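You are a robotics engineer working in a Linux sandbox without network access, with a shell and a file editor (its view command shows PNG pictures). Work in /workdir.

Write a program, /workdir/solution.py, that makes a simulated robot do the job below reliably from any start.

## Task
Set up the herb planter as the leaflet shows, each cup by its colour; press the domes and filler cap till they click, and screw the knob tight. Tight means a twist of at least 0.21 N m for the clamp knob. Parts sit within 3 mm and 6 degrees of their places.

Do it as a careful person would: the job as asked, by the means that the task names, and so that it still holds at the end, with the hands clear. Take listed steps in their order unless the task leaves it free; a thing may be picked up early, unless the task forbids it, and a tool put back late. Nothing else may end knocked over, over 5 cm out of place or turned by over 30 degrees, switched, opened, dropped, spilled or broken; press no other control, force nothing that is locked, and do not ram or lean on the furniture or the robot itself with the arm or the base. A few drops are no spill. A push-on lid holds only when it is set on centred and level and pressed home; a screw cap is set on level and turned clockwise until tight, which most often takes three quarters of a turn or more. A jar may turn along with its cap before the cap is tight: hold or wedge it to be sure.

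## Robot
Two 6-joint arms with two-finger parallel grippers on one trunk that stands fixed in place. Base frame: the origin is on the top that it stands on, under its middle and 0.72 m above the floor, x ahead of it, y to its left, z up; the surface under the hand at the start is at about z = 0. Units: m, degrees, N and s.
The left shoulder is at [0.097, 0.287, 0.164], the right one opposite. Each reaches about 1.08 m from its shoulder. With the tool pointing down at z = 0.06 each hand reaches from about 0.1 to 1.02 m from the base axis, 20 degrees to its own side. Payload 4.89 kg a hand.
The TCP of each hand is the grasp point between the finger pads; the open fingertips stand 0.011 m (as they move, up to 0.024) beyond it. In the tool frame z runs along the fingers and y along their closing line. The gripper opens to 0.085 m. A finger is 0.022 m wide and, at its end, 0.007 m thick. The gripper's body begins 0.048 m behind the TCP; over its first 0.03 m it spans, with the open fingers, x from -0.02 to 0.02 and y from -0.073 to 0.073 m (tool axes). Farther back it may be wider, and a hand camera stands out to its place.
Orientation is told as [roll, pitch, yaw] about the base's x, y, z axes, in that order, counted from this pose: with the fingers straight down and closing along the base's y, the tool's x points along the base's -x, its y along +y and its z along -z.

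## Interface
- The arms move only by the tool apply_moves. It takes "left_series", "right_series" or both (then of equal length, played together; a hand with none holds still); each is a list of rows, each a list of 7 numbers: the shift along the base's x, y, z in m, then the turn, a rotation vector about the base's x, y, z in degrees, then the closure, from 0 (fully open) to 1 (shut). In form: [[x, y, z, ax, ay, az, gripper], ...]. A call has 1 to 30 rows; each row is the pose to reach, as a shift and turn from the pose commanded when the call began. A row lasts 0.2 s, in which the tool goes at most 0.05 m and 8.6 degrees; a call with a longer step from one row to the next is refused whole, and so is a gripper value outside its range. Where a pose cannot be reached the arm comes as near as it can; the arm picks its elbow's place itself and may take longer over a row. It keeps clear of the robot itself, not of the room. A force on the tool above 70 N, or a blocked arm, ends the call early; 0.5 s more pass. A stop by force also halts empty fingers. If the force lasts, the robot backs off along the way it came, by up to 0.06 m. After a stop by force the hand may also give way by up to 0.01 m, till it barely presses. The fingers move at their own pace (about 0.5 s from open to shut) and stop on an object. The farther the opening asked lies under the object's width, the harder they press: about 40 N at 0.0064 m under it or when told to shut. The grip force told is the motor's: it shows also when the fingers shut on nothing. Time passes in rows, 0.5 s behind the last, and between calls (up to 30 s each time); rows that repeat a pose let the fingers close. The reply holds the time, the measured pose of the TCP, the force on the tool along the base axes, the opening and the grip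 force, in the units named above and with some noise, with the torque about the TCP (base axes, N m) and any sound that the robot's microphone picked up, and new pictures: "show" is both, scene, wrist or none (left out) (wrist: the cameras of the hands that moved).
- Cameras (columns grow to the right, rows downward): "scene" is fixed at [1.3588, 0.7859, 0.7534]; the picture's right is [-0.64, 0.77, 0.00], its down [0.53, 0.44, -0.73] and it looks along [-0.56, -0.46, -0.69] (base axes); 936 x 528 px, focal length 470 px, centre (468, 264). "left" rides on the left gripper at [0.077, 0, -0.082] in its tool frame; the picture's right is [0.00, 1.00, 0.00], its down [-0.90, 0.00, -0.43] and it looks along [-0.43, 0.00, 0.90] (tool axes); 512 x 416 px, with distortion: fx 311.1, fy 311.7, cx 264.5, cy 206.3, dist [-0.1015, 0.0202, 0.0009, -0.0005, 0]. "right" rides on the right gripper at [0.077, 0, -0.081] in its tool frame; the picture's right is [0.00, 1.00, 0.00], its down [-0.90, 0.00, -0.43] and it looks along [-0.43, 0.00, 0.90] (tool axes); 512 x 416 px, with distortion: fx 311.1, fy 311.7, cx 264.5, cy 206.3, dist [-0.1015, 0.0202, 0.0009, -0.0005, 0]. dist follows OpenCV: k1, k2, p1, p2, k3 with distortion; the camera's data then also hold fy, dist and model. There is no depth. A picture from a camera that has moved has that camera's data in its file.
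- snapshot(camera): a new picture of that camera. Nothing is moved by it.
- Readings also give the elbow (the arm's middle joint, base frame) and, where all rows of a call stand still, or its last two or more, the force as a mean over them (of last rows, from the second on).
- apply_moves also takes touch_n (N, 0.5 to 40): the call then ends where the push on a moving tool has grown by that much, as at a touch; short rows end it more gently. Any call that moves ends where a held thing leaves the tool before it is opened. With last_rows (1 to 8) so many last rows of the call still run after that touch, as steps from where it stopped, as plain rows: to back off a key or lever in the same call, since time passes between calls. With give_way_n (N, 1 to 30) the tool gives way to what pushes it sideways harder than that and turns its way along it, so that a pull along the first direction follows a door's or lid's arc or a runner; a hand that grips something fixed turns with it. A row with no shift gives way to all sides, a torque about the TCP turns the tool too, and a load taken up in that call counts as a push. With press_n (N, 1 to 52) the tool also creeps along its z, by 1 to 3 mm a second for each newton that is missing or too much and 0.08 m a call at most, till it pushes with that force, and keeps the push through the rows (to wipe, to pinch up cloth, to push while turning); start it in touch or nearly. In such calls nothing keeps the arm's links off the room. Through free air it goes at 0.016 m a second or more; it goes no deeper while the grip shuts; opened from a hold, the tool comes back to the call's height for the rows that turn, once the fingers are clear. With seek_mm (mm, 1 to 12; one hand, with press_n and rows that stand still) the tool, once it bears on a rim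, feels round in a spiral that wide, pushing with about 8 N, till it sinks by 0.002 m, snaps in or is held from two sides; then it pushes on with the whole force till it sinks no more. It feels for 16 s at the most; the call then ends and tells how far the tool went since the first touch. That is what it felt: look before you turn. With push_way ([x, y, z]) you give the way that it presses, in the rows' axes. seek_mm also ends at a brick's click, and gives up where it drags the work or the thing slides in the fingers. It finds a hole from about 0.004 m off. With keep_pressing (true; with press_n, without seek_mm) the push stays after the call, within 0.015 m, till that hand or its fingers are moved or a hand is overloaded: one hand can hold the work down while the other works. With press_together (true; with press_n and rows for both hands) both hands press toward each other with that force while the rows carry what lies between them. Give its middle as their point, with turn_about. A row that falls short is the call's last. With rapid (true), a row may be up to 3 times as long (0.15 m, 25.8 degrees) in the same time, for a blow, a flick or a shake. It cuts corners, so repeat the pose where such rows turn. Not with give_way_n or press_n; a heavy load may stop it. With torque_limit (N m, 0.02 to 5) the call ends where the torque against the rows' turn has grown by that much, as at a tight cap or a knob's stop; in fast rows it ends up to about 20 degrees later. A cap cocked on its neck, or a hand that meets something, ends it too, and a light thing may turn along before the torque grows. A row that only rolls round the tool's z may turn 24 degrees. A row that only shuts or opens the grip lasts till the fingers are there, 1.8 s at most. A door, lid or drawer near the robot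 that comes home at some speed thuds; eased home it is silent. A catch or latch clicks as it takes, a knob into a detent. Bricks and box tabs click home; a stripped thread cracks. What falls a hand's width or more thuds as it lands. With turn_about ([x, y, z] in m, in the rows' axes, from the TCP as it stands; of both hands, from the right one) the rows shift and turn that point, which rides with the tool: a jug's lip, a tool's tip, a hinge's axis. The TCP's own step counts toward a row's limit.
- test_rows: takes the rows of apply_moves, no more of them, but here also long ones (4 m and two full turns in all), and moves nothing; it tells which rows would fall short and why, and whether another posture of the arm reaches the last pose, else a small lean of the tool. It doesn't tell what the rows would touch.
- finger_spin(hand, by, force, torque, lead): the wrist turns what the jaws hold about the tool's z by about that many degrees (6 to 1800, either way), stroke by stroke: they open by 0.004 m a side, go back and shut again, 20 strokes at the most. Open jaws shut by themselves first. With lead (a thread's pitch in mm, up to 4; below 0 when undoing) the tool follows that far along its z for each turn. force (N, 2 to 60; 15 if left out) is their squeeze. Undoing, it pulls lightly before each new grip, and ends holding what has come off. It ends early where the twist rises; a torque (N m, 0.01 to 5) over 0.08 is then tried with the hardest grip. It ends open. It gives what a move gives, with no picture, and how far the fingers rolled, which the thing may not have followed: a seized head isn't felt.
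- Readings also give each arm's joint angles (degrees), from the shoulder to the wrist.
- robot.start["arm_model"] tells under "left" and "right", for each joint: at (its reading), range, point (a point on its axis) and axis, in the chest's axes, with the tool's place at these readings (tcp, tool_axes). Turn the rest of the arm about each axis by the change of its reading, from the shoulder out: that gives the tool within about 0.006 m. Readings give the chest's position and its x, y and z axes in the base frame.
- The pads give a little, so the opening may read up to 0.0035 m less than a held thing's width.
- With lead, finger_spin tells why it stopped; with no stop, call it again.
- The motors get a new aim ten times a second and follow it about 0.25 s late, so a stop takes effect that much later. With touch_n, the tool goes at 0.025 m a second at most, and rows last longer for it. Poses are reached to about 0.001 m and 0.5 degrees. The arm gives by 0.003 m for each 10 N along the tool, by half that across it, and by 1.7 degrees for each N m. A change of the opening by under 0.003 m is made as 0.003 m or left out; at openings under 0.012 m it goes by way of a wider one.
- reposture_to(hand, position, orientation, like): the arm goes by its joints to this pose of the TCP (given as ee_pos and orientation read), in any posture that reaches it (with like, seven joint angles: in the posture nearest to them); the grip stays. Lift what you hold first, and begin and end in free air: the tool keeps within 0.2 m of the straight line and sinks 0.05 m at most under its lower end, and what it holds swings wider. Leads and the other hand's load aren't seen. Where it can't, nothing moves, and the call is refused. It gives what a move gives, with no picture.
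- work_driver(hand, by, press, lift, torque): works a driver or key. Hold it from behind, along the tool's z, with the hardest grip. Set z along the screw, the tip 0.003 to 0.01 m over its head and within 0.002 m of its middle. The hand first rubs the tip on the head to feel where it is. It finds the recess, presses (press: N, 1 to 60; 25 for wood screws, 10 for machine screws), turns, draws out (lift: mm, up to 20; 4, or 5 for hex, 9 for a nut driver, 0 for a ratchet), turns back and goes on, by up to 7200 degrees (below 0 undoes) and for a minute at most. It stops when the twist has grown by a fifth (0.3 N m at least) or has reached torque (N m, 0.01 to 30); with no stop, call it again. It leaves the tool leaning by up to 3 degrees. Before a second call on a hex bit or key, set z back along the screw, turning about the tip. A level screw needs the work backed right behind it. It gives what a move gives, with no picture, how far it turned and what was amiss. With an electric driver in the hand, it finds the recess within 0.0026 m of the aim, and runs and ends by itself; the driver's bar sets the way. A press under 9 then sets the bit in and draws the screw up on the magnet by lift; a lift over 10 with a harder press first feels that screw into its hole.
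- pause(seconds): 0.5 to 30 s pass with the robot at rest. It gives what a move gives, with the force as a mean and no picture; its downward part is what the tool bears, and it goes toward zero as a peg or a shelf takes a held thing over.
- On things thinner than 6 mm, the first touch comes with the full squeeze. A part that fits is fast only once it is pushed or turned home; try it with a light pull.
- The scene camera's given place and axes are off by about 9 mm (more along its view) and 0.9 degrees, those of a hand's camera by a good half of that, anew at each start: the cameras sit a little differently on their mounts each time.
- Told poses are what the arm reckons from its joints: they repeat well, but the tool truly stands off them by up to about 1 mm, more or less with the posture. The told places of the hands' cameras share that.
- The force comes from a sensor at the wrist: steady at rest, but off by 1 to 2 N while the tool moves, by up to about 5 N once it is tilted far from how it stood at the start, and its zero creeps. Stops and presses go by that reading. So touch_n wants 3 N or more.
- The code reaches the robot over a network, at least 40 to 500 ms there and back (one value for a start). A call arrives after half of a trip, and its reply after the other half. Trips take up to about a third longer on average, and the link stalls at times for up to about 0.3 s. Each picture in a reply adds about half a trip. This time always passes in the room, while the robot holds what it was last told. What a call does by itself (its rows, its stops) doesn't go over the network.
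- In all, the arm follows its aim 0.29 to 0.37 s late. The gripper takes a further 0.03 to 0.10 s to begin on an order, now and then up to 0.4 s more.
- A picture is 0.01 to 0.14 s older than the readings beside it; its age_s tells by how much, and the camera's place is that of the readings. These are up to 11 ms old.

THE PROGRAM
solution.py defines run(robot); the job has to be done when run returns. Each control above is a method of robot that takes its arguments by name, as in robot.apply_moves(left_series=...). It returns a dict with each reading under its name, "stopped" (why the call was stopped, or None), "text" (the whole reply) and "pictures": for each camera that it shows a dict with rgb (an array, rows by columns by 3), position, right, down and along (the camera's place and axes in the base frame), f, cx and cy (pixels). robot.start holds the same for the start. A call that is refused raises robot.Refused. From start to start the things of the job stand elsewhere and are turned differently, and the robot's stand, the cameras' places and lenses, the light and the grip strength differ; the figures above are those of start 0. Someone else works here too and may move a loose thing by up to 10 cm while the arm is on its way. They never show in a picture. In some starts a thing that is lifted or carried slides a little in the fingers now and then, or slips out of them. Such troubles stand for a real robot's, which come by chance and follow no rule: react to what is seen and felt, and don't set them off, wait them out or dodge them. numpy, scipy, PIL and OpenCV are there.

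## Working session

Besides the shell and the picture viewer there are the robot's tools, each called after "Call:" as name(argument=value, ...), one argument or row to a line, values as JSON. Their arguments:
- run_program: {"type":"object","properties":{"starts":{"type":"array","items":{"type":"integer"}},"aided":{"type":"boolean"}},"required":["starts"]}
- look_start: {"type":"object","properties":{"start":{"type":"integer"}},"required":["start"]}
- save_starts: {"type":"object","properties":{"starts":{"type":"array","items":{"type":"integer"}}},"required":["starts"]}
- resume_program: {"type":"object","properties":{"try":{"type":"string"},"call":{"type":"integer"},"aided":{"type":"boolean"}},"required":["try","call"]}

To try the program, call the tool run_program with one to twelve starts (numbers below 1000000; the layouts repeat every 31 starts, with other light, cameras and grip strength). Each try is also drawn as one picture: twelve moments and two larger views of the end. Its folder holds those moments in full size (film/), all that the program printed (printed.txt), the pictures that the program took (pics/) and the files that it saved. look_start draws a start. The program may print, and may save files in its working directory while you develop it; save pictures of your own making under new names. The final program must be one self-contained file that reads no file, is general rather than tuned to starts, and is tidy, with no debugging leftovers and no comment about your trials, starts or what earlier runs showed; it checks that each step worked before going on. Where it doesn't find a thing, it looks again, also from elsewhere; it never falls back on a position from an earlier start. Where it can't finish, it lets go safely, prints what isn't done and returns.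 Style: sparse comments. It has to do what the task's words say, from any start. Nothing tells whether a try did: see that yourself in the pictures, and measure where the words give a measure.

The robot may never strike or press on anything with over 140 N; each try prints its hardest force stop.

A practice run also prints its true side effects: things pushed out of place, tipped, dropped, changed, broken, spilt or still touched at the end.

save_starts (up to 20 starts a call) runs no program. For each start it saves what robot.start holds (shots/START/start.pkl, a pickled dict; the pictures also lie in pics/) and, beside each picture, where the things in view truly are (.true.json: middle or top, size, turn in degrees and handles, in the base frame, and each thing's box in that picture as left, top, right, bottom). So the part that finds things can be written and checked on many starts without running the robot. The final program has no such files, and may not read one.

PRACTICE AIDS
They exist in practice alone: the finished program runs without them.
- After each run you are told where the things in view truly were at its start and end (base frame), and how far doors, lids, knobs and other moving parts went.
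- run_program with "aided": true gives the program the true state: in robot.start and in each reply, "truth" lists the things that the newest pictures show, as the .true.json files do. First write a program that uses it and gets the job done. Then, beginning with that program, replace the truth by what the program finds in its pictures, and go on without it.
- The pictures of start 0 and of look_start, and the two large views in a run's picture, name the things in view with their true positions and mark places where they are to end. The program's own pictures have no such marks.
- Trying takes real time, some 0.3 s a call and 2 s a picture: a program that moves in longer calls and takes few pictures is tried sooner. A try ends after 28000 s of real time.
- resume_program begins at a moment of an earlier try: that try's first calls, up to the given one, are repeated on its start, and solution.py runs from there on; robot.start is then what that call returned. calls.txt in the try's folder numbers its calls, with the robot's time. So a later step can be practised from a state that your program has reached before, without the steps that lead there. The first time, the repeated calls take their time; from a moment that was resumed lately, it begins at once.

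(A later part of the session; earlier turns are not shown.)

```bash
cd /workdir; cat src/a_geo.py src/b_shape.py src/c_parts.py
```

```text
"""Assembles the herb planter: pump, deck, cups, pellets, domes, stick, cap, post, lamp, knob."""
import cv2
import numpy as np
from scipy import ndimage
from scipy.spatial.transform import Rotation

MM = 0.001
X, Y, Z = np.eye(3)
DOWN = np.diag([-1.0, 1.0, -1.0])


# ---------------------------------------------------------------- geometry

def unit(v):
    v = np.asarray(v, float)
    return v / (np.linalg.norm(v) + 1e-12)


def turn(vector):
    return Rotation.from_rotvec(vector, degrees=True).as_matrix()


def turn_of(matrix):
    return Rotation.from_matrix(matrix).as_rotvec(degrees=True)


def about_z(degrees):
    return turn([0, 0, degrees])


def angle_between(a, b):
    return np.degrees(np.arccos(np.clip(unit(a) @ unit(b), -1, 1)))


def align(a, b):
    """The shortest rotation that takes direction a to b."""
    axis = np.cross(a, b)
    if np.linalg.norm(axis) < 1e-9:
        axis = np.cross(a, [0.36, 0.48, 0.8])
    return turn(unit(axis) * angle_between(a, b))


def heading(v):
    return np.degrees(np.arctan2(v[1], v[0]))


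def wrap(degrees, period=360):
    return (degrees + period / 2) % period - period / 2


def spread(a, b):
    return np.linalg.norm((np.asarray(a) - b)[..., :2], axis=-1)


class Pose:
    def __init__(self, p=(0, 0, 0), R=np.eye(3)):
        self.p, self.R = np.array(p, float), np.array(R, float)

    def __matmul__(self, other):
        return Pose(self.R @ other.p + self.p, self.R @ other.R)

    def __call__(self, points):
        return np.asarray(points, float) @ self.R.T + self.p

    def local(self, points):
        return (np.asarray(points, float) - self.p) @ self.R

    def shifted(self, d):
        return Pose(self.p + d, self.R)

    def nudged(self, step):
        return self @ Pose(step[:3], Rotation.from_rotvec(step[3:]).as_matrix())

    def toward(self, other, t):
        return Pose(self.p + t * (other.p - self.p), turn(t * turn_of(other.R @ self.R.T)) @ self.R)

    @property
    def inv(self):
        return Pose(-self.R.T @ self.p, self.R.T)

    @property
    def axis(self):
        return self.R[:, 2]

    @property
    def yaw(self):
        return heading(self.R[:, 0])

    @property
    def tilt(self):
        return angle_between(self.axis, Z)


class View:
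    """A picture with its camera; `mount` corrects the camera's told pose."""

    def __init__(self, picture, mount=None):
        u, _, vt = np.linalg.svd(np.array([picture["right"], picture["down"], picture["along"]], float).T)
        self.told = Pose(picture["position"], u @ vt)
        self.mount = mount or Pose()
        self.focal = np.array([picture["f"], picture.get("fy", picture["f"])], float)
        self.centre = np.array([picture["cx"], picture["cy"]], float)
        self.dist = np.array(picture.get("dist", np.zeros(5)), float)
        self.rgb = np.asarray(picture["rgb"])[..., :3].astype(np.float32)
        self.smooth = cv2.GaussianBlur(self.rgb, (0, 0), 0.6)
        self.clear = np.ones(self.rgb.shape[:2], np.float32)
        self.maps = {}

    @property
    def pose(self):
        return self.told @ self.mount

    def pixels(self, local):
        depth = np.maximum(local[..., 2], 1e-3)
        x, y = local[..., 0] / depth, local[..., 1] / depth
        k1, k2, p1, p2, k3 = self.dist
        r = np.minimum(x * x + y * y, 3.0)
        gain = 1 + r * (k1 + r * (k2 + r * k3))
        uv = np.stack([x * gain + 2 * p1 * x * y + p2 * (r + 2 * x * x),
                       y * gain + p1 * (r + 2 * y * y) + 2 * p2 * x * y], -1)
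        return np.clip(uv * self.focal + self.centre, -3000, 3000)

    def project(self, points):
        return self.pixels(self.pose.local(points))

    def rays(self, uv):
        uv = np.asarray(uv, float)
        matrix = np.diag([*self.focal, 1.0])
        matrix[:2, 2] = self.centre
        flat = cv2.undistortPointsIter(uv.reshape(-1, 1, 2), matrix, self.dist, None, None, (3, 20, 1e-7))
        flat = flat.reshape(-1, 2)
        return (np.c_[flat, np.ones(len(flat))] @ self.pose.R.T).reshape(uv.shape[:-1] + (3,))

    def on_level(self, uv, z):
        d, eye = self.rays(uv), self.pose.p
        return eye + d * ((z - eye[2]) / np.minimum(d[..., 2], -1e-3))[..., None]


def sample(image, uv):
    flat = np.asarray(uv, np.float32).reshape(-1, 2)
    n = len(flat)
    grid = np.zeros((n // 1024 + 1, 1024, 2), np.float32)
    grid.reshape(-1, 2)[:n] = flat
    out = cv2.remap(image, grid, None, cv2.INTER_LINEAR, borderValue=0)
    return out.reshape((-1,) + image.shape[2:])[:n].reshape(np.shape(uv)[:-1] + image.shape[2:])


# ---------------------------------------------------------------- shapes (mm)

def rectangle(x0, x1, y0, y1, z):
    return np.array([[x0, y0, z], [x1, y0, z], [x1, y1, z], [x0, y1, z]], float) * MM


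def circle(radius, z, x=0.0, y=0.0, n=36):
    a = np.arange(n) * 2 * np.pi / n
    return np.c_[x + radius * np.cos(a), y + radius * np.sin(a), np.full(n, z)] * MM


def box(x0, x1, y0, y1, z0, z1):
    return [rectangle(x0, x1, y0, y1, z0), rectangle(x0, x1, y0, y1, z1)]


def rounded(x0, x1, y0, y1, z0, z1, r):
    rings = []
    for z, out in ((z0, 0.02), (z0 + 0.3 * r, 0.7), (z0 + r, 1), (z1 - r, 1), (z1 - 0.3 * r, 0.7), (z1, 0.02)):
        a = np.radians(np.add.outer([180, 270, 0, 90], [0, 45, 90]).ravel())
        centres = np.repeat(rectangle(x0 + r, x1 - r, y0 + r, y1 - r, z), 3, 0)
        rings.append(centres + np.c_[np.cos(a), np.sin(a), 0 * a] * r * out * MM)
    return rings


def square(half, z0, z1, x=0.0, y=0.0):
    return box(x - half, x + half, y - half, y + half, z0, z1)


def lathe(*profile, x=0.0, y=0.0):
    return [circle(radius, z, x, y) for radius, z in profile]


class Shape:
    """Convex solids, each a stack of rings, plus outlines drawn on upward faces."""

    def __init__(self, solids, marks=(), step=3.0, mouth=None):
        self.solids, self.mouth, self.planes, edges = solids, mouth, [], []
        for rings in solids:
            walls = []
            for low, high in zip(rings, rings[1:]):
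                n = np.cross(np.roll(low, -1, 0) - low, high - low)
                walls.append(n / np.linalg.norm(n, axis=1, keepdims=True))
                edges += zip(low, high, walls[-1], np.roll(walls[-1], 1, 0))
            faces = [np.tile(-Z, (len(rings[0]), 1))] + walls + [np.tile(Z, (len(rings[0]), 1))]
            for ring, below, above in zip(rings, faces, faces[1:]):
                edges += zip(ring, np.roll(ring, -1, 0), below, above)
            normals = np.vstack(walls + [-Z, Z])
            self.planes.append((normals, (np.vstack(rings) @ normals.T).max(0)))
        solid_edges = len(edges)
        for ring in marks:
            edges += [(a, b, Z, Z) for a, b in zip(ring, np.roll(ring, -1, 0))]
        start, end, first, second = map(np.array, zip(*edges))
        counts = self.counts(np.linalg.norm(end - start, axis=1) / (step * MM))
        owner = np.repeat(np.arange(len(edges)), counts)
        along = np.concatenate([(np.arange(c) + 0.5) / c for c in counts])
        self.tangents = (end - start)[owner]
        self.points = start[owner] + self.tangents * along[:, None]
        self.tangents /= np.linalg.norm(self.tangents, axis=1, keepdims=True)
        self.first, self.second = first[owner], second[owner]
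        self.sharp = (np.sum(self.first * self.second, 1) < 0.5) | (owner >= solid_edges)
        self.corners = np.vstack([np.vstack(rings) for rings in solids])
        self.middle = (self.corners.min(0) + self.corners.max(0)) / 2

    @staticmethod
    def counts(lengths):
        return np.maximum(1, np.round(lengths)).astype(int)

    def crossings(self, points, eye):
        """Whether the line of sight meets the shape before, and behind, each point."""
        d = eye - points
        d /= np.linalg.norm(d, axis=1, keepdims=True)
        before, behind = np.zeros((2, len(points)), bool)
        for normals, offsets in self.planes:
            rate = d @ normals.T
            rate[np.abs(rate) < 1e-9] = 1e-9
            t = (offsets - 0.25 * MM - points @ normals.T) / rate
            enter, leave = np.where(rate < 0, t, -9).max(1), np.where(rate > 0, t, 9).min(1)
            before |= leave > np.maximum(enter, 0)
            behind |= leave > enter
        return before, behind

    def visible(self, eye):
        """Indices of the edge points seen from eye, and which of them lie on the outline."""
        d = eye - self.points
        a, b = np.sum(d * self.first, 1) > 0, np.sum(d * self.second, 1) > 0
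        index = np.flatnonzero((a ^ b) | (a & b & self.sharp))
        hidden, backed = self.crossings(self.points[index], eye)
        if self.mouth is not None:
            limit, points = np.array(self.mouth) * MM, self.points[index]
            through = points + d[index] * ((limit[2] - points[:, 2]) / d[index, 2])[:, None]
            hidden &= ~((np.abs(points) < limit).all(1) & (np.abs(through) < limit)[:, :2].all(1))
        return index[~hidden], ((a ^ b)[index] & ~backed)[~hidden]

    def silhouette(self, view, pose, scale=1.0, origin=(0, 0), size=None):
        mask = np.zeros(size or view.clear.shape, np.uint8)
        for rings in self.solids:
            uv = (view.project(pose(np.vstack(rings))) - origin) * scale
            cv2.fillConvexPoly(mask, cv2.convexHull(np.round(uv * 16).astype(np.int32)), 1, shift=4)
        return mask > 0


# ---------------------------------------------------------------- the kit (mm; origin under each part)

PUMP_SEAT = (-28, 18, 4)
SOCKET = (0, 87, 4)
DECK_SEAT, DECK_THICK = 74, 4
STICK_HOLE, FILLER_HOLE = (-34, -44), (34, -38)
CUP_HOLES = {"blue": (-88, 32), "orange": (88, 32), "yellow": (88, -32), "purple": (-88, -32)}


def bracket(side):
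    outline = [(11.7, 20.1), (26.1, 20.1), (26.1, -20.1), (11.7, -20.1),
               (11.7, -16.4), (22.4, -16.4), (22.4, 16.4), (11.7, 16.4)]
    return np.array([[PUMP_SEAT[0] + side * x, PUMP_SEAT[1] + y, 14.5] for x, y in outline]) * MM


TANK = Shape([rounded(-130, 130, -70, 70, 0.3, 82, 4.4), box(-17, 17, 69, 104, 0, 60)],
             [rectangle(-10, 10, 77, 97, 60), bracket(-1), bracket(1)], mouth=(120, 60, 78))
DECK = Shape([box(-125.4, 125.4, -65.6, 65.6, 1.5, 4), box(-6, 6, -25, 25, 4, 29.5)],
             [circle(16.2, 4, *at) for at in CUP_HOLES.values()]
             + [circle(3.6, 4, *STICK_HOLE, n=12), circle(9.7, 4, *FILLER_HOLE, n=24)])
LAMP = Shape([box(-99, 99, -109.5, -63, 0.6, 18), box(-12, 12, -63, -17, 0.6, 17.6), square(17, 0.6, 17.6)],
             [rectangle(-7, 7, -7, 7, 17.6)])
POST = Shape([square(10, 0, 170), square(7, 170, 185), lathe((3.4, 185), (3.4, 200))])
PUMP = Shape([rounded(-22, 22, -16, 16, 0, 34, 3.2), lathe((5.7, 34), (5.7, 58))], [circle(3.8, 58, n=12)], 2)
CUP = Shape([lathe((13, 0), (16.5, 40.3)), lathe((22, 40.3), (22, 49.5)), lathe((17.8, 49.5), (17.8, 56.4))],
            [circle(14.1, 56.4)])
PELLET = Shape([lathe((10.2, 0), (12.8, 61.8))], [circle(3.5, 61.8, n=12)], 2)
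DOME = Shape([lathe((21.4, 0), (21.4, 24.5), (20, 29.9), (16, 33.8), (10.6, 35.3))])
STICK = Shape([lathe((2.6, 0), (4, 4), (4, 49.7)), lathe((8.7, 49.7), (8.7, 65.7), (7.7, 66.7))], step=2)
CAP = Shape([lathe((7.9, 0), (9.6, 9.6)), lathe((13.8, 9.6), (13.8, 23), (12.5, 24.2))], step=2)
KNOB = Shape([lathe((14.4, 0), (14.4, 17.7), (12.1, 20))], step=2)


def at(x, y, z):
    return Pose(np.array([x, y, z]) * MM)
```

```bash
cd /workdir; cat src/d_fit.py src/e_arm.py
```

```text
# ---------------------------------------------------------------- fitting shapes to pictures

def match_edges(view, shape, pose, reach, tint=None, blockers=()):
    """Looks across each seen edge of the shape for the picture's edge, up to `reach` pixels off."""
    eye = view.pose.p
    index, outline = shape.visible(pose.local(eye))
    points = pose(shape.points[index])
    uv = view.project(points)
    keep = sample(view.clear, uv) > 0.99
    for other, place in blockers:
        keep &= ~other.crossings(place.local(points), place.local(eye))[0]
    index, outline, points, uv = index[keep], outline[keep], points[keep], uv[keep]
    if not len(index):
        return None
    along = view.project(points + shape.tangents[index] @ pose.R.T * MM) - uv
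    normal = along[:, ::-1] * [1, -1] / (np.linalg.norm(along, axis=1, keepdims=True) + 1e-9)
    outward = view.project(points + (shape.first + shape.second)[index] @ pose.R.T * MM) - uv
    normal *= np.where(np.sum(normal * outward, 1) < 0, -1, 1)[:, None]
    steps = np.arange(-reach - 2.5, reach + 2.6, 0.5)
    line = uv[:, None] + steps[None, :, None] * normal[:, None]
    side = normal[:, None, ::-1] * [0.8, -0.8]
    colour = sum(sample(view.smooth, line + k * side) for k in (-1, 0, 1)) / 3
    level = ndimage.uniform_filter1d(colour.mean(2), 15, axis=1)[:, 4:-4]
    strength = np.linalg.norm(colour[:, 6:-2] - colour[:, 2:-6], axis=2) / (level + 40)
    left, mid, right = strength[:, :-2], strength[:, 1:-1], strength[:, 2:]
    worth = mid / (mid + 0.25) * ((mid >= left) & (mid > right) & (mid > 0.05))
    worth *= sample(view.clear, line[:, 5:-5]) > 0.5
    if tint is not None:
        inside = sample(tint(view), line)
        drop = np.clip(inside[:, :-10] - inside[:, 10:], 0, 1)
        worth *= np.where(outline[:, None], 0.3 + 1.2 * drop, 0.7)
    offsets = steps[5:-5]
    best = np.argmax(worth * np.exp(-(offsets / reach) ** 2), 1)
    pick = np.arange(len(best)), best
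    fine = 0.25 * (left - right)[pick] / np.minimum((left - 2 * mid + right)[pick], -1e-6)
    target = uv + normal * (offsets[best] + np.clip(fine, -0.25, 0.25))[:, None]
    return index, target, normal, worth[pick]


def edge_misses(view, shape, pose, match, mount=None):
    index, target, normal, _ = match
    camera = view.told @ (mount or view.mount)
    return np.sum((view.pixels(camera.local(pose(shape.points[index]))) - target) * normal, 1)


def solve(misses, weights, slack, pull, scale):
    """Robust Gauss-Newton step; `slack` is each unknown's prior spread about `pull`."""
    base = misses(np.zeros(len(slack)))
    jacobian = np.stack([(misses(d) - base) / 1e-5 for d in np.eye(len(slack)) * 1e-5], 1)
    prior, x = np.diag(1 / slack ** 2), np.zeros(len(slack))
    for _ in range(5):
        w = weights / (1 + ((base + jacobian @ x) / scale) ** 2) ** 2 / scale ** 2 * 0.1
        x = np.linalg.solve(jacobian.T @ (jacobian * w[:, None]) + prior, prior @ pull - jacobian.T @ (w * base))
    return x


def fit(views, shape, start, slack, reaches=(9, 6, 4, 3, 2, 2), tint=None, blockers=(), axes=np.eye(3), pivot=None):
    """Refines a pose; slack gives the play in mm and degrees along and about `axes`.

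    Returns the pose and the share of the shape's edges that the pictures confirm."""
    pivot = start(shape.middle) if pivot is None else pivot
    frame = Pose(pivot, axes)
    slack = np.r_[np.array(slack[:3]) * MM, np.radians(slack[3:])] + 1e-7
    inner, x, matches = frame.inv @ start, np.zeros(6), []

    def placed(step):
        return frame.nudged(step) @ inner

    for reach in reaches:
        matches = [(v, match_edges(v, shape, placed(x), reach, tint, blockers)) for v in views]
        matches = [(v, m) for v, m in matches if m]
        if not matches:
            return start, 0.0

        def misses(d):
            pose = placed(x + d)
            return np.concatenate([edge_misses(v, shape, pose, m) for v, m in matches])

        x = x + solve(misses, np.concatenate([m[3] for _, m in matches]), slack, -x, 0.45 * reach)
    found = np.concatenate([m[3] for _, m in matches])
    good = np.exp(-misses(np.zeros(6)) ** 2 / 1.5) * np.minimum(1, found / 0.2)
    return placed(x), good.sum() / (len(good) + 10)


def calibrate(views, shape, pose, mount, tint=None):
    """Finds the camera's true seat on the hand together with a level shape's place."""
    slack = np.r_[[6 * MM] * 3, np.radians([0.6] * 3), 0.02, 0.02, 0.5 * MM, 1e-6, 1e-6, 0.1]
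    x = np.zeros(12)
    for reach in (12, 9, 6, 4, 3, 2, 2, 2):
        for view in views:
            view.mount = mount.nudged(x[:6])
        matches = [(v, match_edges(v, shape, pose.nudged(x[6:]), reach, tint)) for v in views]
        matches = [(v, m) for v, m in matches if m]

        def misses(d):
            seat, place = mount.nudged((x + d)[:6]), pose.nudged((x + d)[6:])
            return np.concatenate([edge_misses(v, shape, place, m, seat) for v, m in matches])

        x = x + solve(misses, np.concatenate([m[3] for _, m in matches]), slack, -x, 0.45 * reach)
    for view in views:
        view.mount = mount.nudged(x[:6])
    return mount.nudged(x[:6]), pose.nudged(x[6:]), np.mean(np.abs(misses(np.zeros(12))) < 1)


# ---------------------------------------------------------------- arm and gripper

FULL_OPENING = 0.0853
CAMERA = Pose([0.0772, -0.0008, -0.0818], np.array([[0, 1, 0], [-0.9027, 0, -0.4302], [-0.4302, 0, 0.9027]]).T)


def fingertip(width):
    """How far the fingertips stand beyond the TCP."""
    return np.interp(width, [0.02, 0.034, 0.047, 0.06, 0.072, 0.085], [21.5, 20.6, 19, 16.5, 13.3, 8.7]) * MM


def fingers(width):
    half, tip, solids = width / 2 / MM, fingertip(width) / MM, []
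    for x, inner, outer, back, front in ((11, 0, 7, 38, 0), (9, 0, 13, 45, 8), (20, -3, 36, 70, 36)):
        for low, high in ((half + inner, half + outer), (-half - outer, -half - inner)):
            solids.append(box(-x, x, low, high, tip - back, tip - front))
    return Shape(solids, step=100)


def beads(a, b, radius, count):
    return [(*p, radius) for p in np.linspace(a, b, count)]


def gripper_balls(width):
    half, tip, balls = width / 2 / MM, fingertip(width) / MM, []
    for s in (-1, 1):
        for x in (-7.5, 0, 7.5):
            balls += beads((x, s * (half + 3.5), tip - 3.5), (x, s * (half + 3.5), tip - 31), 3.8, 5)
        balls += beads((0, s * (half + 5), tip - 15), (0, s * (half + 5), tip - 35), 7.5, 3)
        for x in (-9, 9):
            balls += beads((x, s * (half + 8), tip - 46), (x, s * (half + 23), tip - 50), 11, 2)
            balls += beads((x, s * (half / 2 + 38), tip - 70), (x, s * 45, -88), 14, 2)
    balls += beads((0, 0, -86), (0, 0, -150), 39, 3) + [(77, 0, -93, 30), (50, 0, -108, 24)]
    return np.array(balls) * MM


class Kinematics:
    """Closed-form model of one arm; the right arm is the left one mirrored."""

    def __init__(self, start, side):
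        model = start["arm_model"][side]
        points = np.array(model["point"] + [model["tcp"]])[[0, 1, 3, 4, 5, 6, 7]]
        self.sign = 1 if side == "left" else -1
        self.base = points[0] + start["chest position"] if "chest position" in start else points[0] + 0.164 * Z
        self.limits = np.array(model["range"])[[0, 1, 3, 4, 5, 6]] + [[2, -2]]
        self.shoulder, self.upper, self.fore, self.wrist, self.side, self.palm = 0.138, 0.425, 0.392, 0.1, 0.134, 0.242

    def plane(self, swing):
        zero = np.zeros_like(swing)
        return (np.stack([np.cos(swing), np.sin(swing), zero], -1),
                np.stack([-np.sin(swing), np.cos(swing), zero], -1) * self.sign)

    def forward(self, joints):
        """Tool places and axes, and balls that cover the links, for rows of joint angles."""
        q = np.radians(np.atleast_2d(joints))
        ahead, left = self.plane(-self.sign * q[:, 0])

        def leaning(angle):
            return np.sin(angle)[:, None] * ahead + np.cos(angle)[:, None] * Z

        pitch = q[:, 1] + q[:, 2] - q[:, 3] + np.pi / 2
        elbow = self.base + self.upper * leaning(q[:, 1])
        wrist = elbow + self.fore * leaning(q[:, 1] + q[:, 2])
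        link, second = leaning(pitch), wrist - self.side * left
        z = np.sin(q[:, 4:5]) * leaning(pitch + np.pi / 2) - np.cos(q[:, 4:5]) * left
        spin = self.sign * q[:, 5:6]
        x = -np.cos(spin) * link + np.sin(spin) * np.cross(z, link)
        third = second + self.wrist * link
        parts = [(self.base - self.shoulder * left, elbow - self.shoulder * left, 0.055, 11),
                 (elbow - 0.15 * left, elbow - 0.02 * left, 0.062, 4), (elbow, wrist, 0.045, 11),
                 (wrist + 0.015 * left, second, 0.044, 4), (second - 0.015 * link, third, 0.044, 3),
                 (third - 0.02 * z, third + 0.08 * z, 0.044, 3)]
        centres = np.concatenate([np.linspace(a, b, n, axis=1) for a, b, _, n in parts], 1)
        radii = np.concatenate([np.full(n, r) for _, _, r, n in parts])
        return third + self.palm * z, np.stack([x, np.cross(z, x), z], -1), centres, radii

    def inverse(self, p, R):
        """Joint angles for rows of tool places and axes; NaN where they are out of reach."""
        p, R = np.reshape(p, (-1, 3)), np.reshape(R, (-1, 3, 3))
        z = R[:, :, 2]
        third = p - self.palm * z - self.base
        with np.errstate(invalid="ignore"):
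            swing = np.arctan2(third[:, 1], third[:, 0]) + self.sign * np.arcsin(self.side / spread(third, 0))
            ahead, left = self.plane(swing)
            link = np.cross(z, left) * self.sign
            link /= np.linalg.norm(link, axis=1, keepdims=True)
            wrist = third - self.wrist * link
            out, up = np.sum(wrist * ahead, 1), wrist[:, 2]
            bend = np.arccos((out ** 2 + up ** 2 - self.upper ** 2 - self.fore ** 2) / (2 * self.upper * self.fore))
            lift = np.arctan2(out, up) - np.arctan2(self.fore * np.sin(bend), self.upper + self.fore * np.cos(bend))
            pitch = np.arctan2(np.sum(link * ahead, 1), link[:, 2])
            spin = np.arctan2(np.sum(R[:, :, 0] * np.cross(z, link), 1), -np.sum(R[:, :, 0] * link, 1))
            q = np.degrees(np.stack([-self.sign * swing, lift, bend, lift + bend - pitch + np.pi / 2,
                                     np.arccos(-np.sum(z * left, 1)), self.sign * spin], 1))
        q[:, 3] = (q[:, 3] + 76) % 360 - 76
        good = ((q >= self.limits[:, 0]) & (q <= self.limits[:, 1])).all(1) & (np.abs(q[:, 4] - 90) < 70)
        q[~good] = np.nan
        return q


class Hand:
    def __init__(self, robot, side):
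        self.robot, self.side, self.reading, self.closure = robot, side, robot.start, 0.0
        self.arm = Kinematics(robot.start, side)

    def read(self, name):
        return np.array(self.reading[f"{self.side}_{name}"], float)

    @property
    def pose(self):
        return Pose(self.read("ee_pos"),
                    Rotation.from_euler("xyz", self.read("orientation"), degrees=True).as_matrix() @ DOWN)

    @property
    def joints(self):
        return self.read("joint angles")[[0, 1, 3, 4, 5, 6]]

    @property
    def width(self):
        return float(self.read("gripper_width"))

    def call(self, control, **options):
        self.reading = getattr(self.robot, control)(**options)
        return self.reading

    def follow(self, poses, **options):
        """Plays a list of closely spaced poses; returns why it was stopped, if it was."""
        origin, poses = self.pose, list(poses)
        while poses:
            rows = []
            while poses and len(rows) < 30:
                last = poses.pop(0)
                rows.append([*map(float, last.p - origin.p), *map(float, turn_of(last.R @ origin.R.T)), self.closure])
                if np.linalg.norm(rows[-1][3:6]) > 165:
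                    break
            if self.call("apply_moves", **{f"{self.side}_series": rows}, show="none", **options)["stopped"]:
                return self.reading["stopped"]
            origin = last
        return None

    def line(self, goal, step=0.04, rest=0, **options):
        return self.follow(between(self.pose, goal, step) + [goal] * rest, **options)

    def shift(self, d, step=0.02, **options):
        return self.line(self.pose.shifted(d), step, **options)

    def settle(self, goal, point=(0, 0, 0), within=0.45 * MM, tries=4):
        """Corrects the pose till a point that rides with the tool is where it should be."""
        for _ in range(tries):
            here = self.pose
            if spread(here(point), goal(point)) < within and np.linalg.norm(turn_of(here.R @ goal.R.T)) < 0.6:
                break
            self.line(goal, rest=1)

    def open_to(self, width):
        self.closure = float(np.clip(1 - width / FULL_OPENING, 0, 1))
        self.follow([self.pose])


def between(a, b, step=0.04):
    count = max(np.linalg.norm(b.p - a.p) / step, np.linalg.norm(turn_of(b.R @ a.R.T)) / 8, 1)
    return [a.toward(b, t) for t in np.linspace(0, 1, int(np.ceil(count)) + 1)[1:]]
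```

```bash
cd /workdir; cat expbase.py exp1.py ba.py dev.py mont.py build.sh
```

```text
import pickle,time
np.set_printoptions(precision=4,suppress=True,linewidth=160)
MOUNT=Pose().nudged(np.array([.00357,-.0039,.0065,*np.radians([.27,.015,-.09])]))
def vertical(p,yaw): return Pose(p,about_z(yaw)@DOWN)
class Ex:
    def __init__(s,robot):
        s.robot=robot; s.h=Hand(robot,'left'); s.n=0
        s.h.closure=0.0
        print('FILE',__import__('os').getcwd(),__import__('os').path.exists('/workdir/dev.py'))
    def say(s,tag):
        r=s.h.reading; extra=[l for l in r['text'].split('\n') if not l.startswith(('left','right','chest','time_s'))]
        print(tag,s.h.pose.p,'F',s.h.read('force'),'M',s.h.read('moment'),'w',s.h.width,s.h.read('gripper_force'),r['stopped'],extra,'t',r['time_s'])
    def snap(s,name):
        p=s.robot.snapshot(camera='left')['pictures']['left']; s.n+=1
        pickle.dump(dict(p,ee=s.h.pose.p,R=s.h.pose.R,w=s.h.width),open(name+'.pkl','wb'))
        v=View(p,MOUNT); m=fingers(s.h.width).silhouette(v,s.h.pose)
        v.clear=(~ndimage.binary_dilation(m,iterations=2)).astype(np.float32); v.clear[[0,-1]]=0; v.clear[:,[0,-1]]=0
        return v
    def travel(s,goal,z=.2):
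        a=s.h.pose; z=max(z,goal.p[2]); up=Pose([*a.p[:2],max(z,a.p[2])],a.R); over=Pose([*goal.p[:2],z],goal.R)
        q0,q1=s.h.arm.inverse(up.p,up.R)[0],s.h.arm.inverse(over.p,over.R)[0]
        n=int(max(np.abs(q1-q0).max()/4,np.linalg.norm(over.p-up.p)/.035))+2
        p,R,_,_=s.h.arm.forward(np.linspace(q0,q1,n))
        s.h.follow(between(a,up)+[Pose(*x) for x in zip(p,R)][1:]+between(over,goal)+[goal]); 
        if s.h.reading['stopped']: s.say('TRAVEL')
    def look(s,name,t,yaw,dist=.2,z=.2):
        R=about_z(yaw)@DOWN; p=np.array(t)-R@(CAMERA.p+CAMERA.axis*dist)
        s.travel(Pose(p,R),z); return s.snap(name)
    def pick(s,name,shape,guess,yaw,w,tipz,slack=[4,4,0,0,0,0],off=(0,0),follow_yaw=None,z=.2,dist=.2,margin=.016):
        s.h.closure=0
        v=s.look(name+'_look',guess(shape.middle),yaw,dist,z)
        P,sc=fit([v],shape,guess,slack); print(name,'fit',P.p,round(P.yaw,2),round(sc,2))
        if follow_yaw is not None: yaw=P.yaw+follow_yaw
        g=vertical(P([*off,tipz+fingertip(w)]),yaw)
        s.h.closure=1-(w+margin)/FULL_OPENING
        s.travel(g.shifted(Z*.05),0); s.h.line(g,.02,rest=1); s.h.settle(g); s.say(name+' at')
        s.h.open_to(0); s.say(name+' shut'); held=s.h.pose.inv@P; f0=s.h.read('force')
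        s.h.shift(Z*.06,rest=3); print(name,'weight',s.h.read('force')-f0,s.h.read('moment'))
        return held
    def inhand(s,name,shape,held):
        v=s.snap(name+'_held'); T=s.h.pose
        P,sc=fit([v],shape,T@held,[2,.7,2,1,3,1],axes=T.R,pivot=T.p+T.R@[0,0,.012],reaches=(6,4,3,2,2)); h2=T.inv@P
        print(name,'inhand shift',(h2.p-held.p)*1000,turn_of(h2.R@held.R.T).round(2),round(sc,2)); return h2
    def over(s,name,shape,held,goal,clear,yaw=None,z=.2,refit=True):
        def tool(held,dz):
            if yaw is None: return goal.shifted(Z*dz)@held.inv
            T=vertical([0,0,0],yaw); R=align(T.R@held.axis,goal.axis)@T.R
            return Pose(goal.p+Z*dz-R@held.p,R)
        s.travel(tool(held,clear+.01),z)
        h2=s.inhand(name,shape,held)
        if refit: held=h2
        s.h.line(tool(held,clear),rest=1); s.h.settle(tool(held,clear),held.p)
        print(name,'aim err',((s.h.pose@held).p-goal.p)*1000)
        return held,tool(held,-.004)
    def down(s,name,held,T,goal,n=5):
        s.h.line(T,.004,touch_n=n); s.say(name+' touch'); print('   left',((s.h.pose@held).p-goal.p)*1000)
    def release(s,w,margin=.012):
        s.h.open_to(w+margin); s.h.shift(Z*.05); s.say('released')
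def run(robot):
    e=Ex(robot); h=e.h; r=Hand(robot,'right')
    r.shift(Z*.08,.04); r.line(vertical([.3,-.4,.4],0))
    e.travel(vertical([.6,.35,.33],0),.36)
    T=Pose([.505,.3198,0],about_z(40.16))
    h.closure=1; e.travel(vertical([.62,.25,.04],0)); h.shift(-Z*.03,.003,touch_n=3); e.say('table shut'); h.shift(Z*.1)
    held=e.pick('pump',PUMP,Pose([.67,.465,.008],about_z(-168)),-78,.044,.019,[4,4,0,0,0,3],follow_yaw=90)
    G=T@at(*PUMP_SEAT)@Pose(R=about_z(180))
    held,low=e.over('pump',PUMP,held,G,.016); e.down('pump',held,low,G); e.release(.044); h.shift(Z*.05); e.snap('pump_done')
    e.travel(vertical([.4,.2,.3],-40),.3)
    held=e.pick('deck',DECK,Pose([.204,.095,.008],about_z(-130.5)),-40,.012,.008,[4,4,0,0,0,3],follow_yaw=90,z=.3,dist=.3)
    G=T@at(0,0,DECK_SEAT)
    held,low=e.over('deck',DECK,held,G,.012,z=.3); e.down('deck',held,low.shifted(-Z*.005),G); e.release(.012)
    h.open_to(.085)
    vs=[e.look('deck_done%d'%k,G.p,y,.27) for k,y in enumerate((130,-50))]
    D,sc=fit(vs,DECK,G,[3,3,3,1,1,2]); print('deck',(T.inv@D).p*1000,turn_of((T.inv@D).R),sc)
    for c,p in [('yellow',[.72,.387,.008]),('blue',[.77,.477,.008])]:
        held=e.pick(c,CUP,Pose(p),45,.044,.042)
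        G=D@at(*CUP_HOLES[c],4-40.3)
        held,low=e.over(c,CUP,held,G,.044,yaw=T.yaw-90); e.down(c,held,low,G); e.release(.044)
    for c,p in [('yellow',[.824,.423,.008]),('blue',[.644,.143,0])]:
        held=e.pick('pel'+c,PELLET,Pose(p),45,.0255,.052)
        G=D@at(*CUP_HOLES[c],4-40.3+3)
        held,low=e.over('pel'+c,PELLET,held,G,.058,yaw=T.yaw-90,z=.24); e.down('pel'+c,held,low,G); e.release(.026); h.open_to(.085)
    vs=[e.look('pel_done%d'%k,G.p+Z*.05,y,.19) for k,y in enumerate((130,-50))]
    for c,p in [('yellow',[.6685,.207,0]),('blue',[.701,.309,0])]:
        held=e.pick('dome'+c,DOME,Pose(p),-45 if c=='blue' else 0,.043,.006,slack=[9,9,0,0,0,0])
        G=D@at(*CUP_HOLES[c],4-40.3+49.5)
        held,low=e.over('dome'+c,DOME,held,G,.022,yaw=T.yaw-90,refit=False); e.down('dome'+c,held,low,G)
        for k in range(6):
            h.line(h.pose,press_n=8+6*k,rest=3); e.say('  press'); print('   left',((h.pose@held).p-G.p)*1000)
            if 'click' in h.reading['text']: break
        e.release(.043); h.open_to(.085); e.snap('dome_done'+c)
import sys,glob
from base import *
from scipy.optimize import least_squares
def calib(files,verbose=True):
    cams=[Cam(pickle.load(open(f,'rb'))) for f in files]
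    sift=cv2.SIFT_create(contrastThreshold=.02); F=[]
    for c in cams:
        g=cv2.cvtColor(c.rgb,cv2.COLOR_RGB2GRAY); m=np.full(g.shape,255,np.uint8); m[275:,:150]=0; m[275:,365:]=0
        k,d=sift.detectAndCompute(g,m); uv=np.array([p.pt for p in k])-.25
        F.append((c.ray(uv)@c.R,d))
    I=[];J=[];A=[];B=[]
    bf=cv2.BFMatcher()
    for i in range(len(cams)):
        for j in range(i):
            if np.linalg.norm(cams[i].pos-cams[j].pos)<.03: continue
            for m,n in bf.knnMatch(F[i][1],F[j][1],k=2):
                if m.distance<.7*n.distance: I.append(i);J.append(j);A.append(F[i][0][m.queryIdx]);B.append(F[j][0][m.trainIdx])
    I,J,A,B=map(np.array,(I,J,A,B)); Rs=np.array([c.R for c in cams]); ps=np.array([c.pos for c in cams])
    def res(x,k=slice(None)):
        dR=Rot.from_rotvec(x[3:6]).as_matrix(); p=ps+Rs@x[:3]; R=Rs@dR
        a=np.einsum('nij,nj->ni',R[I[k]],A[k]); b=np.einsum('nij,nj->ni',R[J[k]],B[k]); t=p[I[k]]-p[J[k]]
        na=np.cross(t,a); nb=np.cross(t,b)
        return 311*np.einsum('ni,ni->n',na,b)/np.sqrt((na**2).sum(1)+(nb**2).sum(1))
    x=np.zeros(6)
    for th,s in [(15,3),(5,1),(2,.5)]:
        k=np.abs(res(x))<th
        r=least_squares(res,x,args=(k,),loss='cauchy',f_scale=s,x_scale=.01); x=r.x
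        if verbose: print(k.sum(),len(k),np.median(np.abs(r.fun)),(x[:3]*1000).round(2),np.degrees(x[3:6]).round(3))
    return x
if __name__=='__main__':
    fs=sorted(glob.glob(sys.argv[1]+'/*.pkl')); x=calib(fs); np.save(sys.argv[1].rstrip('/').split('/')[-1]+'_cal.npy',x)
    calib(fs[::2]); calib(fs[1::2]); calib([f for f in fs if 'tank' in f])
import glob,pickle,json,sys,os
for f in sorted(glob.glob('/workdir/src/*.py')): exec(compile(open(f).read(),f,'exec'))
from mont import mont,load
np.set_printoptions(precision=4,suppress=True,linewidth=160)
def rough_mask(v):
    m=np.ones(v.clear.shape,np.uint8)
    cv2.fillPoly(m,[np.array([[0,416],[0,385],[50,362],[100,295],[135,272],[150,310],[85,416]]),np.array([[512,416],[512,385],[460,345],[405,275],[375,275],[365,310],[430,416]])],0)
    m[:2]=0;m[-2:]=0;m[:,:2]=0;m[:,-2:]=0
    v.clear=m.astype(np.float32); return v
def V(f,mount=None): return rough_mask(View(pickle.load(open(f,'rb')),mount))
def draw(v,items,zoom=3,crop=True,pad=12,size=None):
    im=v.rgb[...,::-1].astype(np.uint8); uvs=[]
    for shape,pose in items:
        i,o=shape.visible(pose.local(v.pose.p)); uvs.append((v.project(pose(shape.points[i])),o))
    al=np.vstack([u for u,o in uvs]) if uvs else None
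    if crop:
        lo=np.clip(al.min(0)-pad,0,np.array(im.shape[1::-1])-20).astype(int); hi=np.clip(al.max(0)+pad,lo+20,im.shape[1::-1]).astype(int)
    else: lo=np.zeros(2,int); hi=np.array(im.shape[1::-1])
    if size: zoom=size/max(hi-lo)
    im=cv2.resize(im[lo[1]:hi[1],lo[0]:hi[0]],None,fx=zoom,fy=zoom,interpolation=cv2.INTER_CUBIC)
    for uv,o in uvs:
        for p,q in zip((uv-lo+.5)*zoom-.5,o): cv2.circle(im,(int(p[0]*16),int(p[1]*16)),12,(255,255,0) if q else (255,0,255),-1,cv2.LINE_AA,4)
    return im
def ortho(v,pose,z,xr,yr,res=.25):
    xs=np.arange(xr[0],xr[1],res); ys=np.arange(yr[1],yr[0],-res)
    P=np.stack([*np.meshgrid(xs,ys),np.full((len(ys),len(xs)),z)],-1)*MM
    im=sample(v.rgb,v.project(pose(P)))[...,::-1].clip(0,255).astype(np.uint8).copy()
    for x in range(int(np.ceil(xr[0]/10))*10,int(xr[1]),10):
        u=int((x-xr[0])/res); cv2.line(im,(u,0),(u,6),(0,255,255)); 
        if x%20==0: cv2.putText(im,str(x),(u-10,28),0,.4,(0,255,255))
    for y in range(int(np.ceil(yr[0]/10))*10,int(yr[1]),10):
        u=int((yr[1]-y)/res); cv2.line(im,(0,u),(6,u),(0,255,255)); cv2.putText(im,str(y),(8,u+4),0,.4,(0,255,255))
    return im
def fit_dims(groups,make,dims,free,reaches=(6,4,3,2,2,2),step=2.,slack_d=3,verbose=True):
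    """groups: [views,pose,slack]"""
    from scipy.optimize import least_squares
    dims=dict(dims); orig=Shape.counts
    for reach in reaches:
        Shape.counts=staticmethod(orig); keep=[]
        def rec(l): keep.append(orig(l)); return keep[0]
        Shape.counts=staticmethod(rec); sh=make(dims); 
        Shape.counts=staticmethod(lambda l:keep[0])
        ms=[[(v,match_edges(v,sh,g[1],reach)) for v in g[0]] for g in groups]
        n=len(free); cache={}
        def mk(x):
            k=tuple(x[:n])
            if k not in cache: cache[k]=make({**dims,**{f:dims[f]+x[i]*1000 for i,f in enumerate(free)}})
            return cache[k]
        def ps(x,j): return Pose(groups[j][1].p).nudged(x[n+6*j:n+6*j+6])@Pose(R=groups[j][1].R)
        def misses(x):
            s=mk(x); return np.concatenate([edge_misses(v,s,ps(x,j),m) for j,mm in enumerate(ms) for v,m in mm if m])
        w=np.concatenate([m[3] for mm in ms for v,m in mm if m])
        sl=np.r_[np.full(n,slack_d*MM),np.concatenate([np.r_[np.array(g[2][:3])*MM,np.radians(g[2][3:])]+1e-7 for g in groups])]
        x=solve(misses,w,sl,np.zeros(len(sl)),.45*reach); r=misses(x)
        for j,g in enumerate(groups): g[1]=ps(x,j)
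        for i,f in enumerate(free): dims[f]+=x[i]*1000
    Shape.counts=staticmethod(orig)
    if verbose:
        print({k:round(float(v),2) for k,v in dims.items()},'med',np.median(np.abs(r[w>0])).round(2),'found',(w>0).mean().round(2))
        for g in groups: print('   ',g[1].p,round(g[1].yaw,2),round(g[1].tilt,2))
    return dims
import sys,pickle,numpy as np,cv2
def load(f):
    if f.endswith('.pkl'): return pickle.load(open(f,'rb'))['rgb'][...,::-1].copy()
    return cv2.imread(f)
def mont(out,files,cols=3,scale=1.0,labels=None):
    ims=[load(f) if isinstance(f,str) else f for f in files]
    ims=[cv2.resize(i,None,fx=scale,fy=scale,interpolation=cv2.INTER_CUBIC if scale>1 else cv2.INTER_AREA) for i in ims]
    h=max(i.shape[0] for i in ims); w=max(i.shape[1] for i in ims); rows=(len(ims)+cols-1)//cols
    W=np.zeros((rows*h,cols*w,3),np.uint8)
    for k,i in enumerate(ims):
        i=np.ascontiguousarray(i)
        lab=labels[k] if labels else (files[k].split('/')[-1][:-4] if isinstance(files[k],str) else str(k))
        cv2.putText(i,lab,(3,13),0,0.45,(0,0,255),1)
        W[k//cols*h:k//cols*h+i.shape[0],k%cols*w:k%cols*w+i.shape[1]]=i
    cv2.imwrite(out,W)
if __name__=='__main__': mont(sys.argv[1],sys.argv[4:],int(sys.argv[2]),float(sys.argv[3]))
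#!/bin/bash
cd /workdir; cat src/*.py "$@" > solution.py
```

```bash
cd /workdir; ls runs/007_start26 runs/007_start26/film; cat runs/007_start26/printed.txt | cut -c1-260 | head -80; python mont.py v/m007.png 4 0.9 $(ls -tr runs/007_start26/*.pkl | head -16)
```

```text
runs/007_start26:
blue_held.pkl
blue_look.pkl
calls.txt
deck_done0.pkl
deck_done1.pkl
deck_held.pkl
deck_look.pkl
dome_doneblue.pkl
dome_doneyellow.pkl
domeblue_held.pkl
domeblue_look.pkl
domeyellow_held.pkl
domeyellow_look.pkl
film
film.png
pel_done0.pkl
pel_done1.pkl
pelblue_held.pkl
pelblue_look.pkl
pelyellow_held.pkl
pelyellow_look.pkl
pics
printed.txt
pump_done.pkl
pump_held.pkl
pump_look.pkl
solution.py
yellow_held.pkl
yellow_look.pkl

runs/007_start26/film:
00_0s.png
01_22s.png
02_44s.png
03_66s.png
04_83s.png
05_101s.png
06_136s.png
07_169s.png
08_206s.png
09_244s.png
10_295s.png
11_339s.png
FILE /workdir/runs/007_start26 True
table shut [0.6203 0.2504 0.0243] F [0.5 0.1 1.1] M [ 0.    0.05 -0.02] w 0.0 26.7 stopped in row 7 (left hand): the force on the tool changed by as much as was asked; the commanded pose now lies on the row's line, as far along as the tool got ["stopped in row
pump fit [0.6697 0.465  0.008 ] -167.52 0.71
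pump at [0.6699 0.4652 0.0539] F [ 0.5 -0.2 39.9] M [-0.51  1.16  0.  ] w 0.068 13.6 None ['stops so far: 1, the hardest at 104 N'] t 31.3
pump shut [0.6699 0.4652 0.0539] F [ 0.5  0.1 40.2] M [-0.55  1.15 -0.02] w 0.068 13.7 None ['stops so far: 1, the hardest at 104 N'] t 37.2
pump weight [ -0.6  -0.4 -40.2] [ 0.04 -0.03 -0.01]
pump inhand shift [-0.1428  0.0517  0.0168] [-0.   -0.17  0.02] 0.24
pump aim err [-0.0827  0.0388 16.4831]
pump touch [0.4727 0.3159 0.047 ] F [0.4 0.7 0.2] M [-0.06  0.   -0.03] w 0.0 30.3 stopped in row 6 (left hand): the force on the tool changed by as much as was asked; the commanded pose now lies on the row's line, as far along as the tool got ['stops so far: 
   left [ 0.5199  0.3965 -2.918 ]
released [0.4719 0.316  0.0971] F [-0.2  0.  -0.3] M [ 0.   -0.06 -0.02] w 0.0558 0.0 None ['stops so far: 1, the hardest at 104 N'] t 53.2
deck fit [0.2043 0.0954 0.008 ] -130.48 0.86
deck at [0.2044 0.0954 0.0373] F [0.  0.1 0.3] M [-0.01 -0.02 -0.03] w 0.0279 0.1 None ['stops so far: 1, the hardest at 104 N'] t 67.6
deck shut [0.2045 0.0954 0.0375] F [ 0.6 -0.1  0.7] M [-0.04  0.08 -0.02] w 0.0119 39.8 None ['stops so far: 1, the hardest at 104 N'] t 68.9
deck weight [-0.8  0.2 -2.5] [-0.01 -0.05 -0.02]
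deck inhand shift [-0.1381 -0.0277 -0.0082] [ 0.06 -0.87 -0.07] 0.59
deck aim err [ 0.2304  0.2812 12.4104]
deck touch [0.5053 0.3193 0.1097] F [0.4 0.  0.3] M [ 0.02  0.04 -0.02] w 0.0119 39.9 stopped in row 4 (left hand): the force on the tool changed by as much as was asked; the commanded pose now lies on the row's line, as far along as the tool got ['stops so fa
   left [ 0.5598 -0.71    6.2096]
released [0.5041 0.3193 0.1594] F [ 0.   0.1 -0.6] M [-0.02 -0.04 -0.02] w 0.0245 0.1 None ['stops so far: 1, the hardest at 104 N'] t 89.8
deck [-0.0193 -1.6037 80.752 ] [-0.0348 -0.0387  0.2563] 0.7911408868984101
yellow fit [0.7203 0.3884 0.008 ] -0.0 0.47
yellow at [0.72   0.3881 0.0691] F [ 0.3 -0.2  0. ] M [ 0.03  0.02 -0.02] w 0.0598 0.0 None ['stops so far: 1, the hardest at 104 N'] t 117.6
yellow shut [0.7201 0.3881 0.0692] F [ 0.3 -0.1  0.3] M [ 0.02  0.04 -0.01] w 0.0435 39.9 None ['stops so far: 1, the hardest at 104 N'] t 119.5
yellow weight [-0.1  0.3 -0.7] [-0.01  0.01 -0.01]
yellow inhand shift [-0.5173 -0.3205  0.0245] [ 0.16 -0.7   0.  ] 0.32
yellow aim err [ 0.0271 -0.3748 44.1388]
yellow touch [0.5932 0.352  0.1076] F [0.4 0.6 0.6] M [ 0.    0.08 -0.03] w 0.0432 39.3 stopped in row 13 (left hand): the force on the tool changed by as much as was asked; the commanded pose now lies on the row's line, as far along as the tool got ['stops so
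   left [-0.6546  0.6562  1.8389]
released [0.5938 0.3514 0.1575] F [ 0.1  0.1 -0.6] M [-0.03  0.   -0.03] w 0.0564 0.1 None ['stops so far: 1, the hardest at 104 N'] t 136.1
blue fit [0.7709 0.4776 0.008 ] -0.0 0.47
blue at [0.7712 0.4778 0.0698] F [-0.1  0.3  0.2] M [-0.03 -0.06 -0.02] w 0.0605 0.0 None ['stops so far: 1, the hardest at 104 N'] t 146.2
blue shut [0.7711 0.4777 0.07  ] F [0.4 0.1 0.2] M [ 0.    0.03 -0.02] w 0.0439 39.7 None ['stops so far: 1, the hardest at 104 N'] t 148.2
blue weight [-0.2 -0.2 -0.8] [ 0.03  0.02 -0.04]
blue inhand shift [-0.4655  0.0115  0.1878] [-0.01 -1.12  0.  ] 0.29
blue aim err [-0.2185  0.1095 43.9506]
blue touch [0.419  0.285  0.1416] F [0.1 0.1 0.2] M [-0.02 -0.04 -0.04] w 0.0432 36.9 stopped in row 4 (left hand): the force on the tool changed by as much as was asked; the commanded pose now lies on the row's line, as far along as the tool got ['stops so fa
   left [ 0.1815  0.2095 35.0506]
released [0.4186 0.2851 0.1921] F [ 0.1  0.3 -0.5] M [-0.02  0.   -0.04] w 0.0561 0.0 None ['stops so far: 1, the hardest at 104 N'] t 163.2
pelyellow fit [0.8266 0.4251 0.008 ] 0.0 0.57
pelyellow at [0.8265 0.4252 0.0816] F [-0.3 -0.1  0.3] M [ 0.01 -0.07 -0.01] w 0.0415 0.1 None ['stops so far: 1, the hardest at 104 N'] t 172.9
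pelyellow shut [0.8264 0.4251 0.0817] F [0.3 0.3 0.3] M [-0.03  0.01 -0.02] w 0.0255 39.7 None ['stops so far: 1, the hardest at 104 N'] t 174.8
pelyellow weight [ 0.  -0.3 -0.8] [ 0.01  0.01 -0.01]
pelyellow inhand shift [-0.144   0.1403 -0.0293] [ 0.01 -0.01  0.01] 0.63
pelyellow aim err [ 0.2329  0.0658 57.6984]
pelyellow touch [0.5945 0.3516 0.1251] F [0.5 0.1 1.2] M [-0.02  0.02 -0.01] w 0.0255 40.1 stopped in row 16 (left hand): the force on the tool changed by as much as was asked; the commanded pose now lies on the row's line, as far along as the tool got ['stops
   left [1.2916 0.3004 3.9006]
released [0.5935 0.3514 0.1751] F [ 0.2 -0.5 -0.3] M [ 0.06 -0.02 -0.03] w 0.0381 0.0 None ['stops so far: 1, the hardest at 104 N'] t 195.8
pelblue fit [ 0.6435  0.1432 -0.    ] -0.0 0.7
pelblue at [0.6436 0.1438 0.0727] F [-0.2 -0.1  0. ] M [ 0.01 -0.07 -0.03] w 0.0422 0.1 None ['stops so far: 1, the hardest at 104 N'] t 214.5
pelblue shut [0.6436 0.1437 0.0727] F [ 0.   0.4 -0.2] M [-0.04 -0.02 -0.02] w 0.0252 39.6 None ['stops so far: 1, the hardest at 104 N'] t 215.8
pelblue weight [ 0.3 -0.6 -0.4] [ 0.02  0.01 -0.01]
pelblue inhand shift [ 0.4906  0.3507 -0.1085] [-0.11  0.47 -0.  ] 0.52
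pelblue aim err [-0.2557  0.2162 57.3308]
pelblue touch [0.4183 0.2857 0.1602] F [ 0.5 -0.1  1.1] M [0.   0.03 0.  ] w 0.0252 40.5 stopped in row 7 (left hand): the force on the tool changed by as much as was asked; the commanded pose now lies on the row's line, as far along as the tool got ['stops so
   left [ 0.1443 -0.3838 40.2308]
released [0.4181 0.2857 0.2102] F [ 0.4 -0.2 -0.3] M [ 0.02  0.05 -0.03] w 0.0377 0.0 None ['stops so far: 1, the hardest at 104 N'] t 235.2
domeyellow fit [0.6686 0.207  0.    ] 0.0 0.68
domeyellow at [0.6689 0.207  0.0253] F [-0.3 -0.1  0.4] M [-0.01 -0.07 -0.02] w 0.0585 0.0 None ['stops so far: 1, the hardest at 104 N'] t 269.4
domeyellow shut [0.6688 0.2071 0.0258] F [ 0.2 -0.1  0.6] M [ 0.   -0.01 -0.02] w 0.0394 37.6 None ['stops so far: 1, the hardest at 104 N'] t 271.3
domeyellow weight [ 0.2  0.1 -0.9] [ 0.02  0.04 -0.03]
domeyellow inhand shift [ 0.054   0.0191 -0.0413] [-0.02  0.04 -0.  ] 0.53
domeyellow aim err [ 0.3021  0.0554 22.1727]
domeyellow touch [0.5942 0.3512 0.1264] F [ 0.2 -0.1  1.1] M [ 0.04 -0.03  0.  ] w 0.0428 40.4 stopped in row 6 (left hand): the force on the tool changed by as much as was asked; the commanded pose now lies on the row's line, as far along as the tool got ['st
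   left [0.1979 0.2025 6.5705]
  press [0.5943 0.3512 0.1263] F [-1.7  0.1  7.8] M [-0.06  0.04 -0.04] w 0.0428 40.1 None ['stops so far: 1, the hardest at 104 N'] t 286.7
   left [0.2872 0.0761 6.4696]
  press [0.5946 0.351  0.1246] F [-3.2  0.6 10.7] M [-0.14  0.05 -0.06] w 0.0428 40.2 None ['stops so far: 1, the hardest at 104 N'] t 288.4
   left [ 0.6161 -0.1584  4.7692]
  press [0.5947 0.3517 0.1197] F [-1.3  0.5 16.4] M [-0.02  0.22 -0.05] w 0.0428 39.6 None ['stops so far: 1, the hardest at 104 N'] t 290.1
   left [ 0.6634  0.6735 -0.1294]
  press [0.5954 0.3508 0.1172] F [-1.5 -1.9 23.5] M [-0.13  0.22 -0.09] w 0.0428 39.8 None ['heard: snap', 'stops so far: 1, the hardest at 104 N'] t 291.8
   left [ 1.445  -0.3933 -2.6311]
  press [0.5957 0.3509 0.1157] F [-3.7 -2.  32.4] M [-0.17  0.31 -0.06] w 0.0428 39.9 None ['stops so far: 1, the hardest at 104 N'] t 293.5
   left [ 1.7687 -0.3918 -4.1313]
  press [0.5959 0.3511 0.1156] F [-4.8 -1.4 37.1] M [-0.22  0.33 -0.03] w 0.0425 39.6 None ['stops so far: 1, the hardest at 104 N'] t 295.2
   left [ 2.003  -0.1629 -4.2316]
released [0.5941 0.3512 0.1488] F [ 0.5  0.3 -0.1] M [-0.04  0.06 -0.02] w 0.0558 0.1 None ['stops so far: 1, the hardest at 104 N'] t 298.8
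domeblue fit [ 0.7017  0.3125 -0.    ] -0.0 0.4
domeblue at [0.7016 0.3124 0.0263] F [-0.3 -0.1  0.2] M [ 0.01 -0.07  0.02] w 0.0592 0.0 None ['stops so far: 1, the hardest at 104 N'] t 307.5
```

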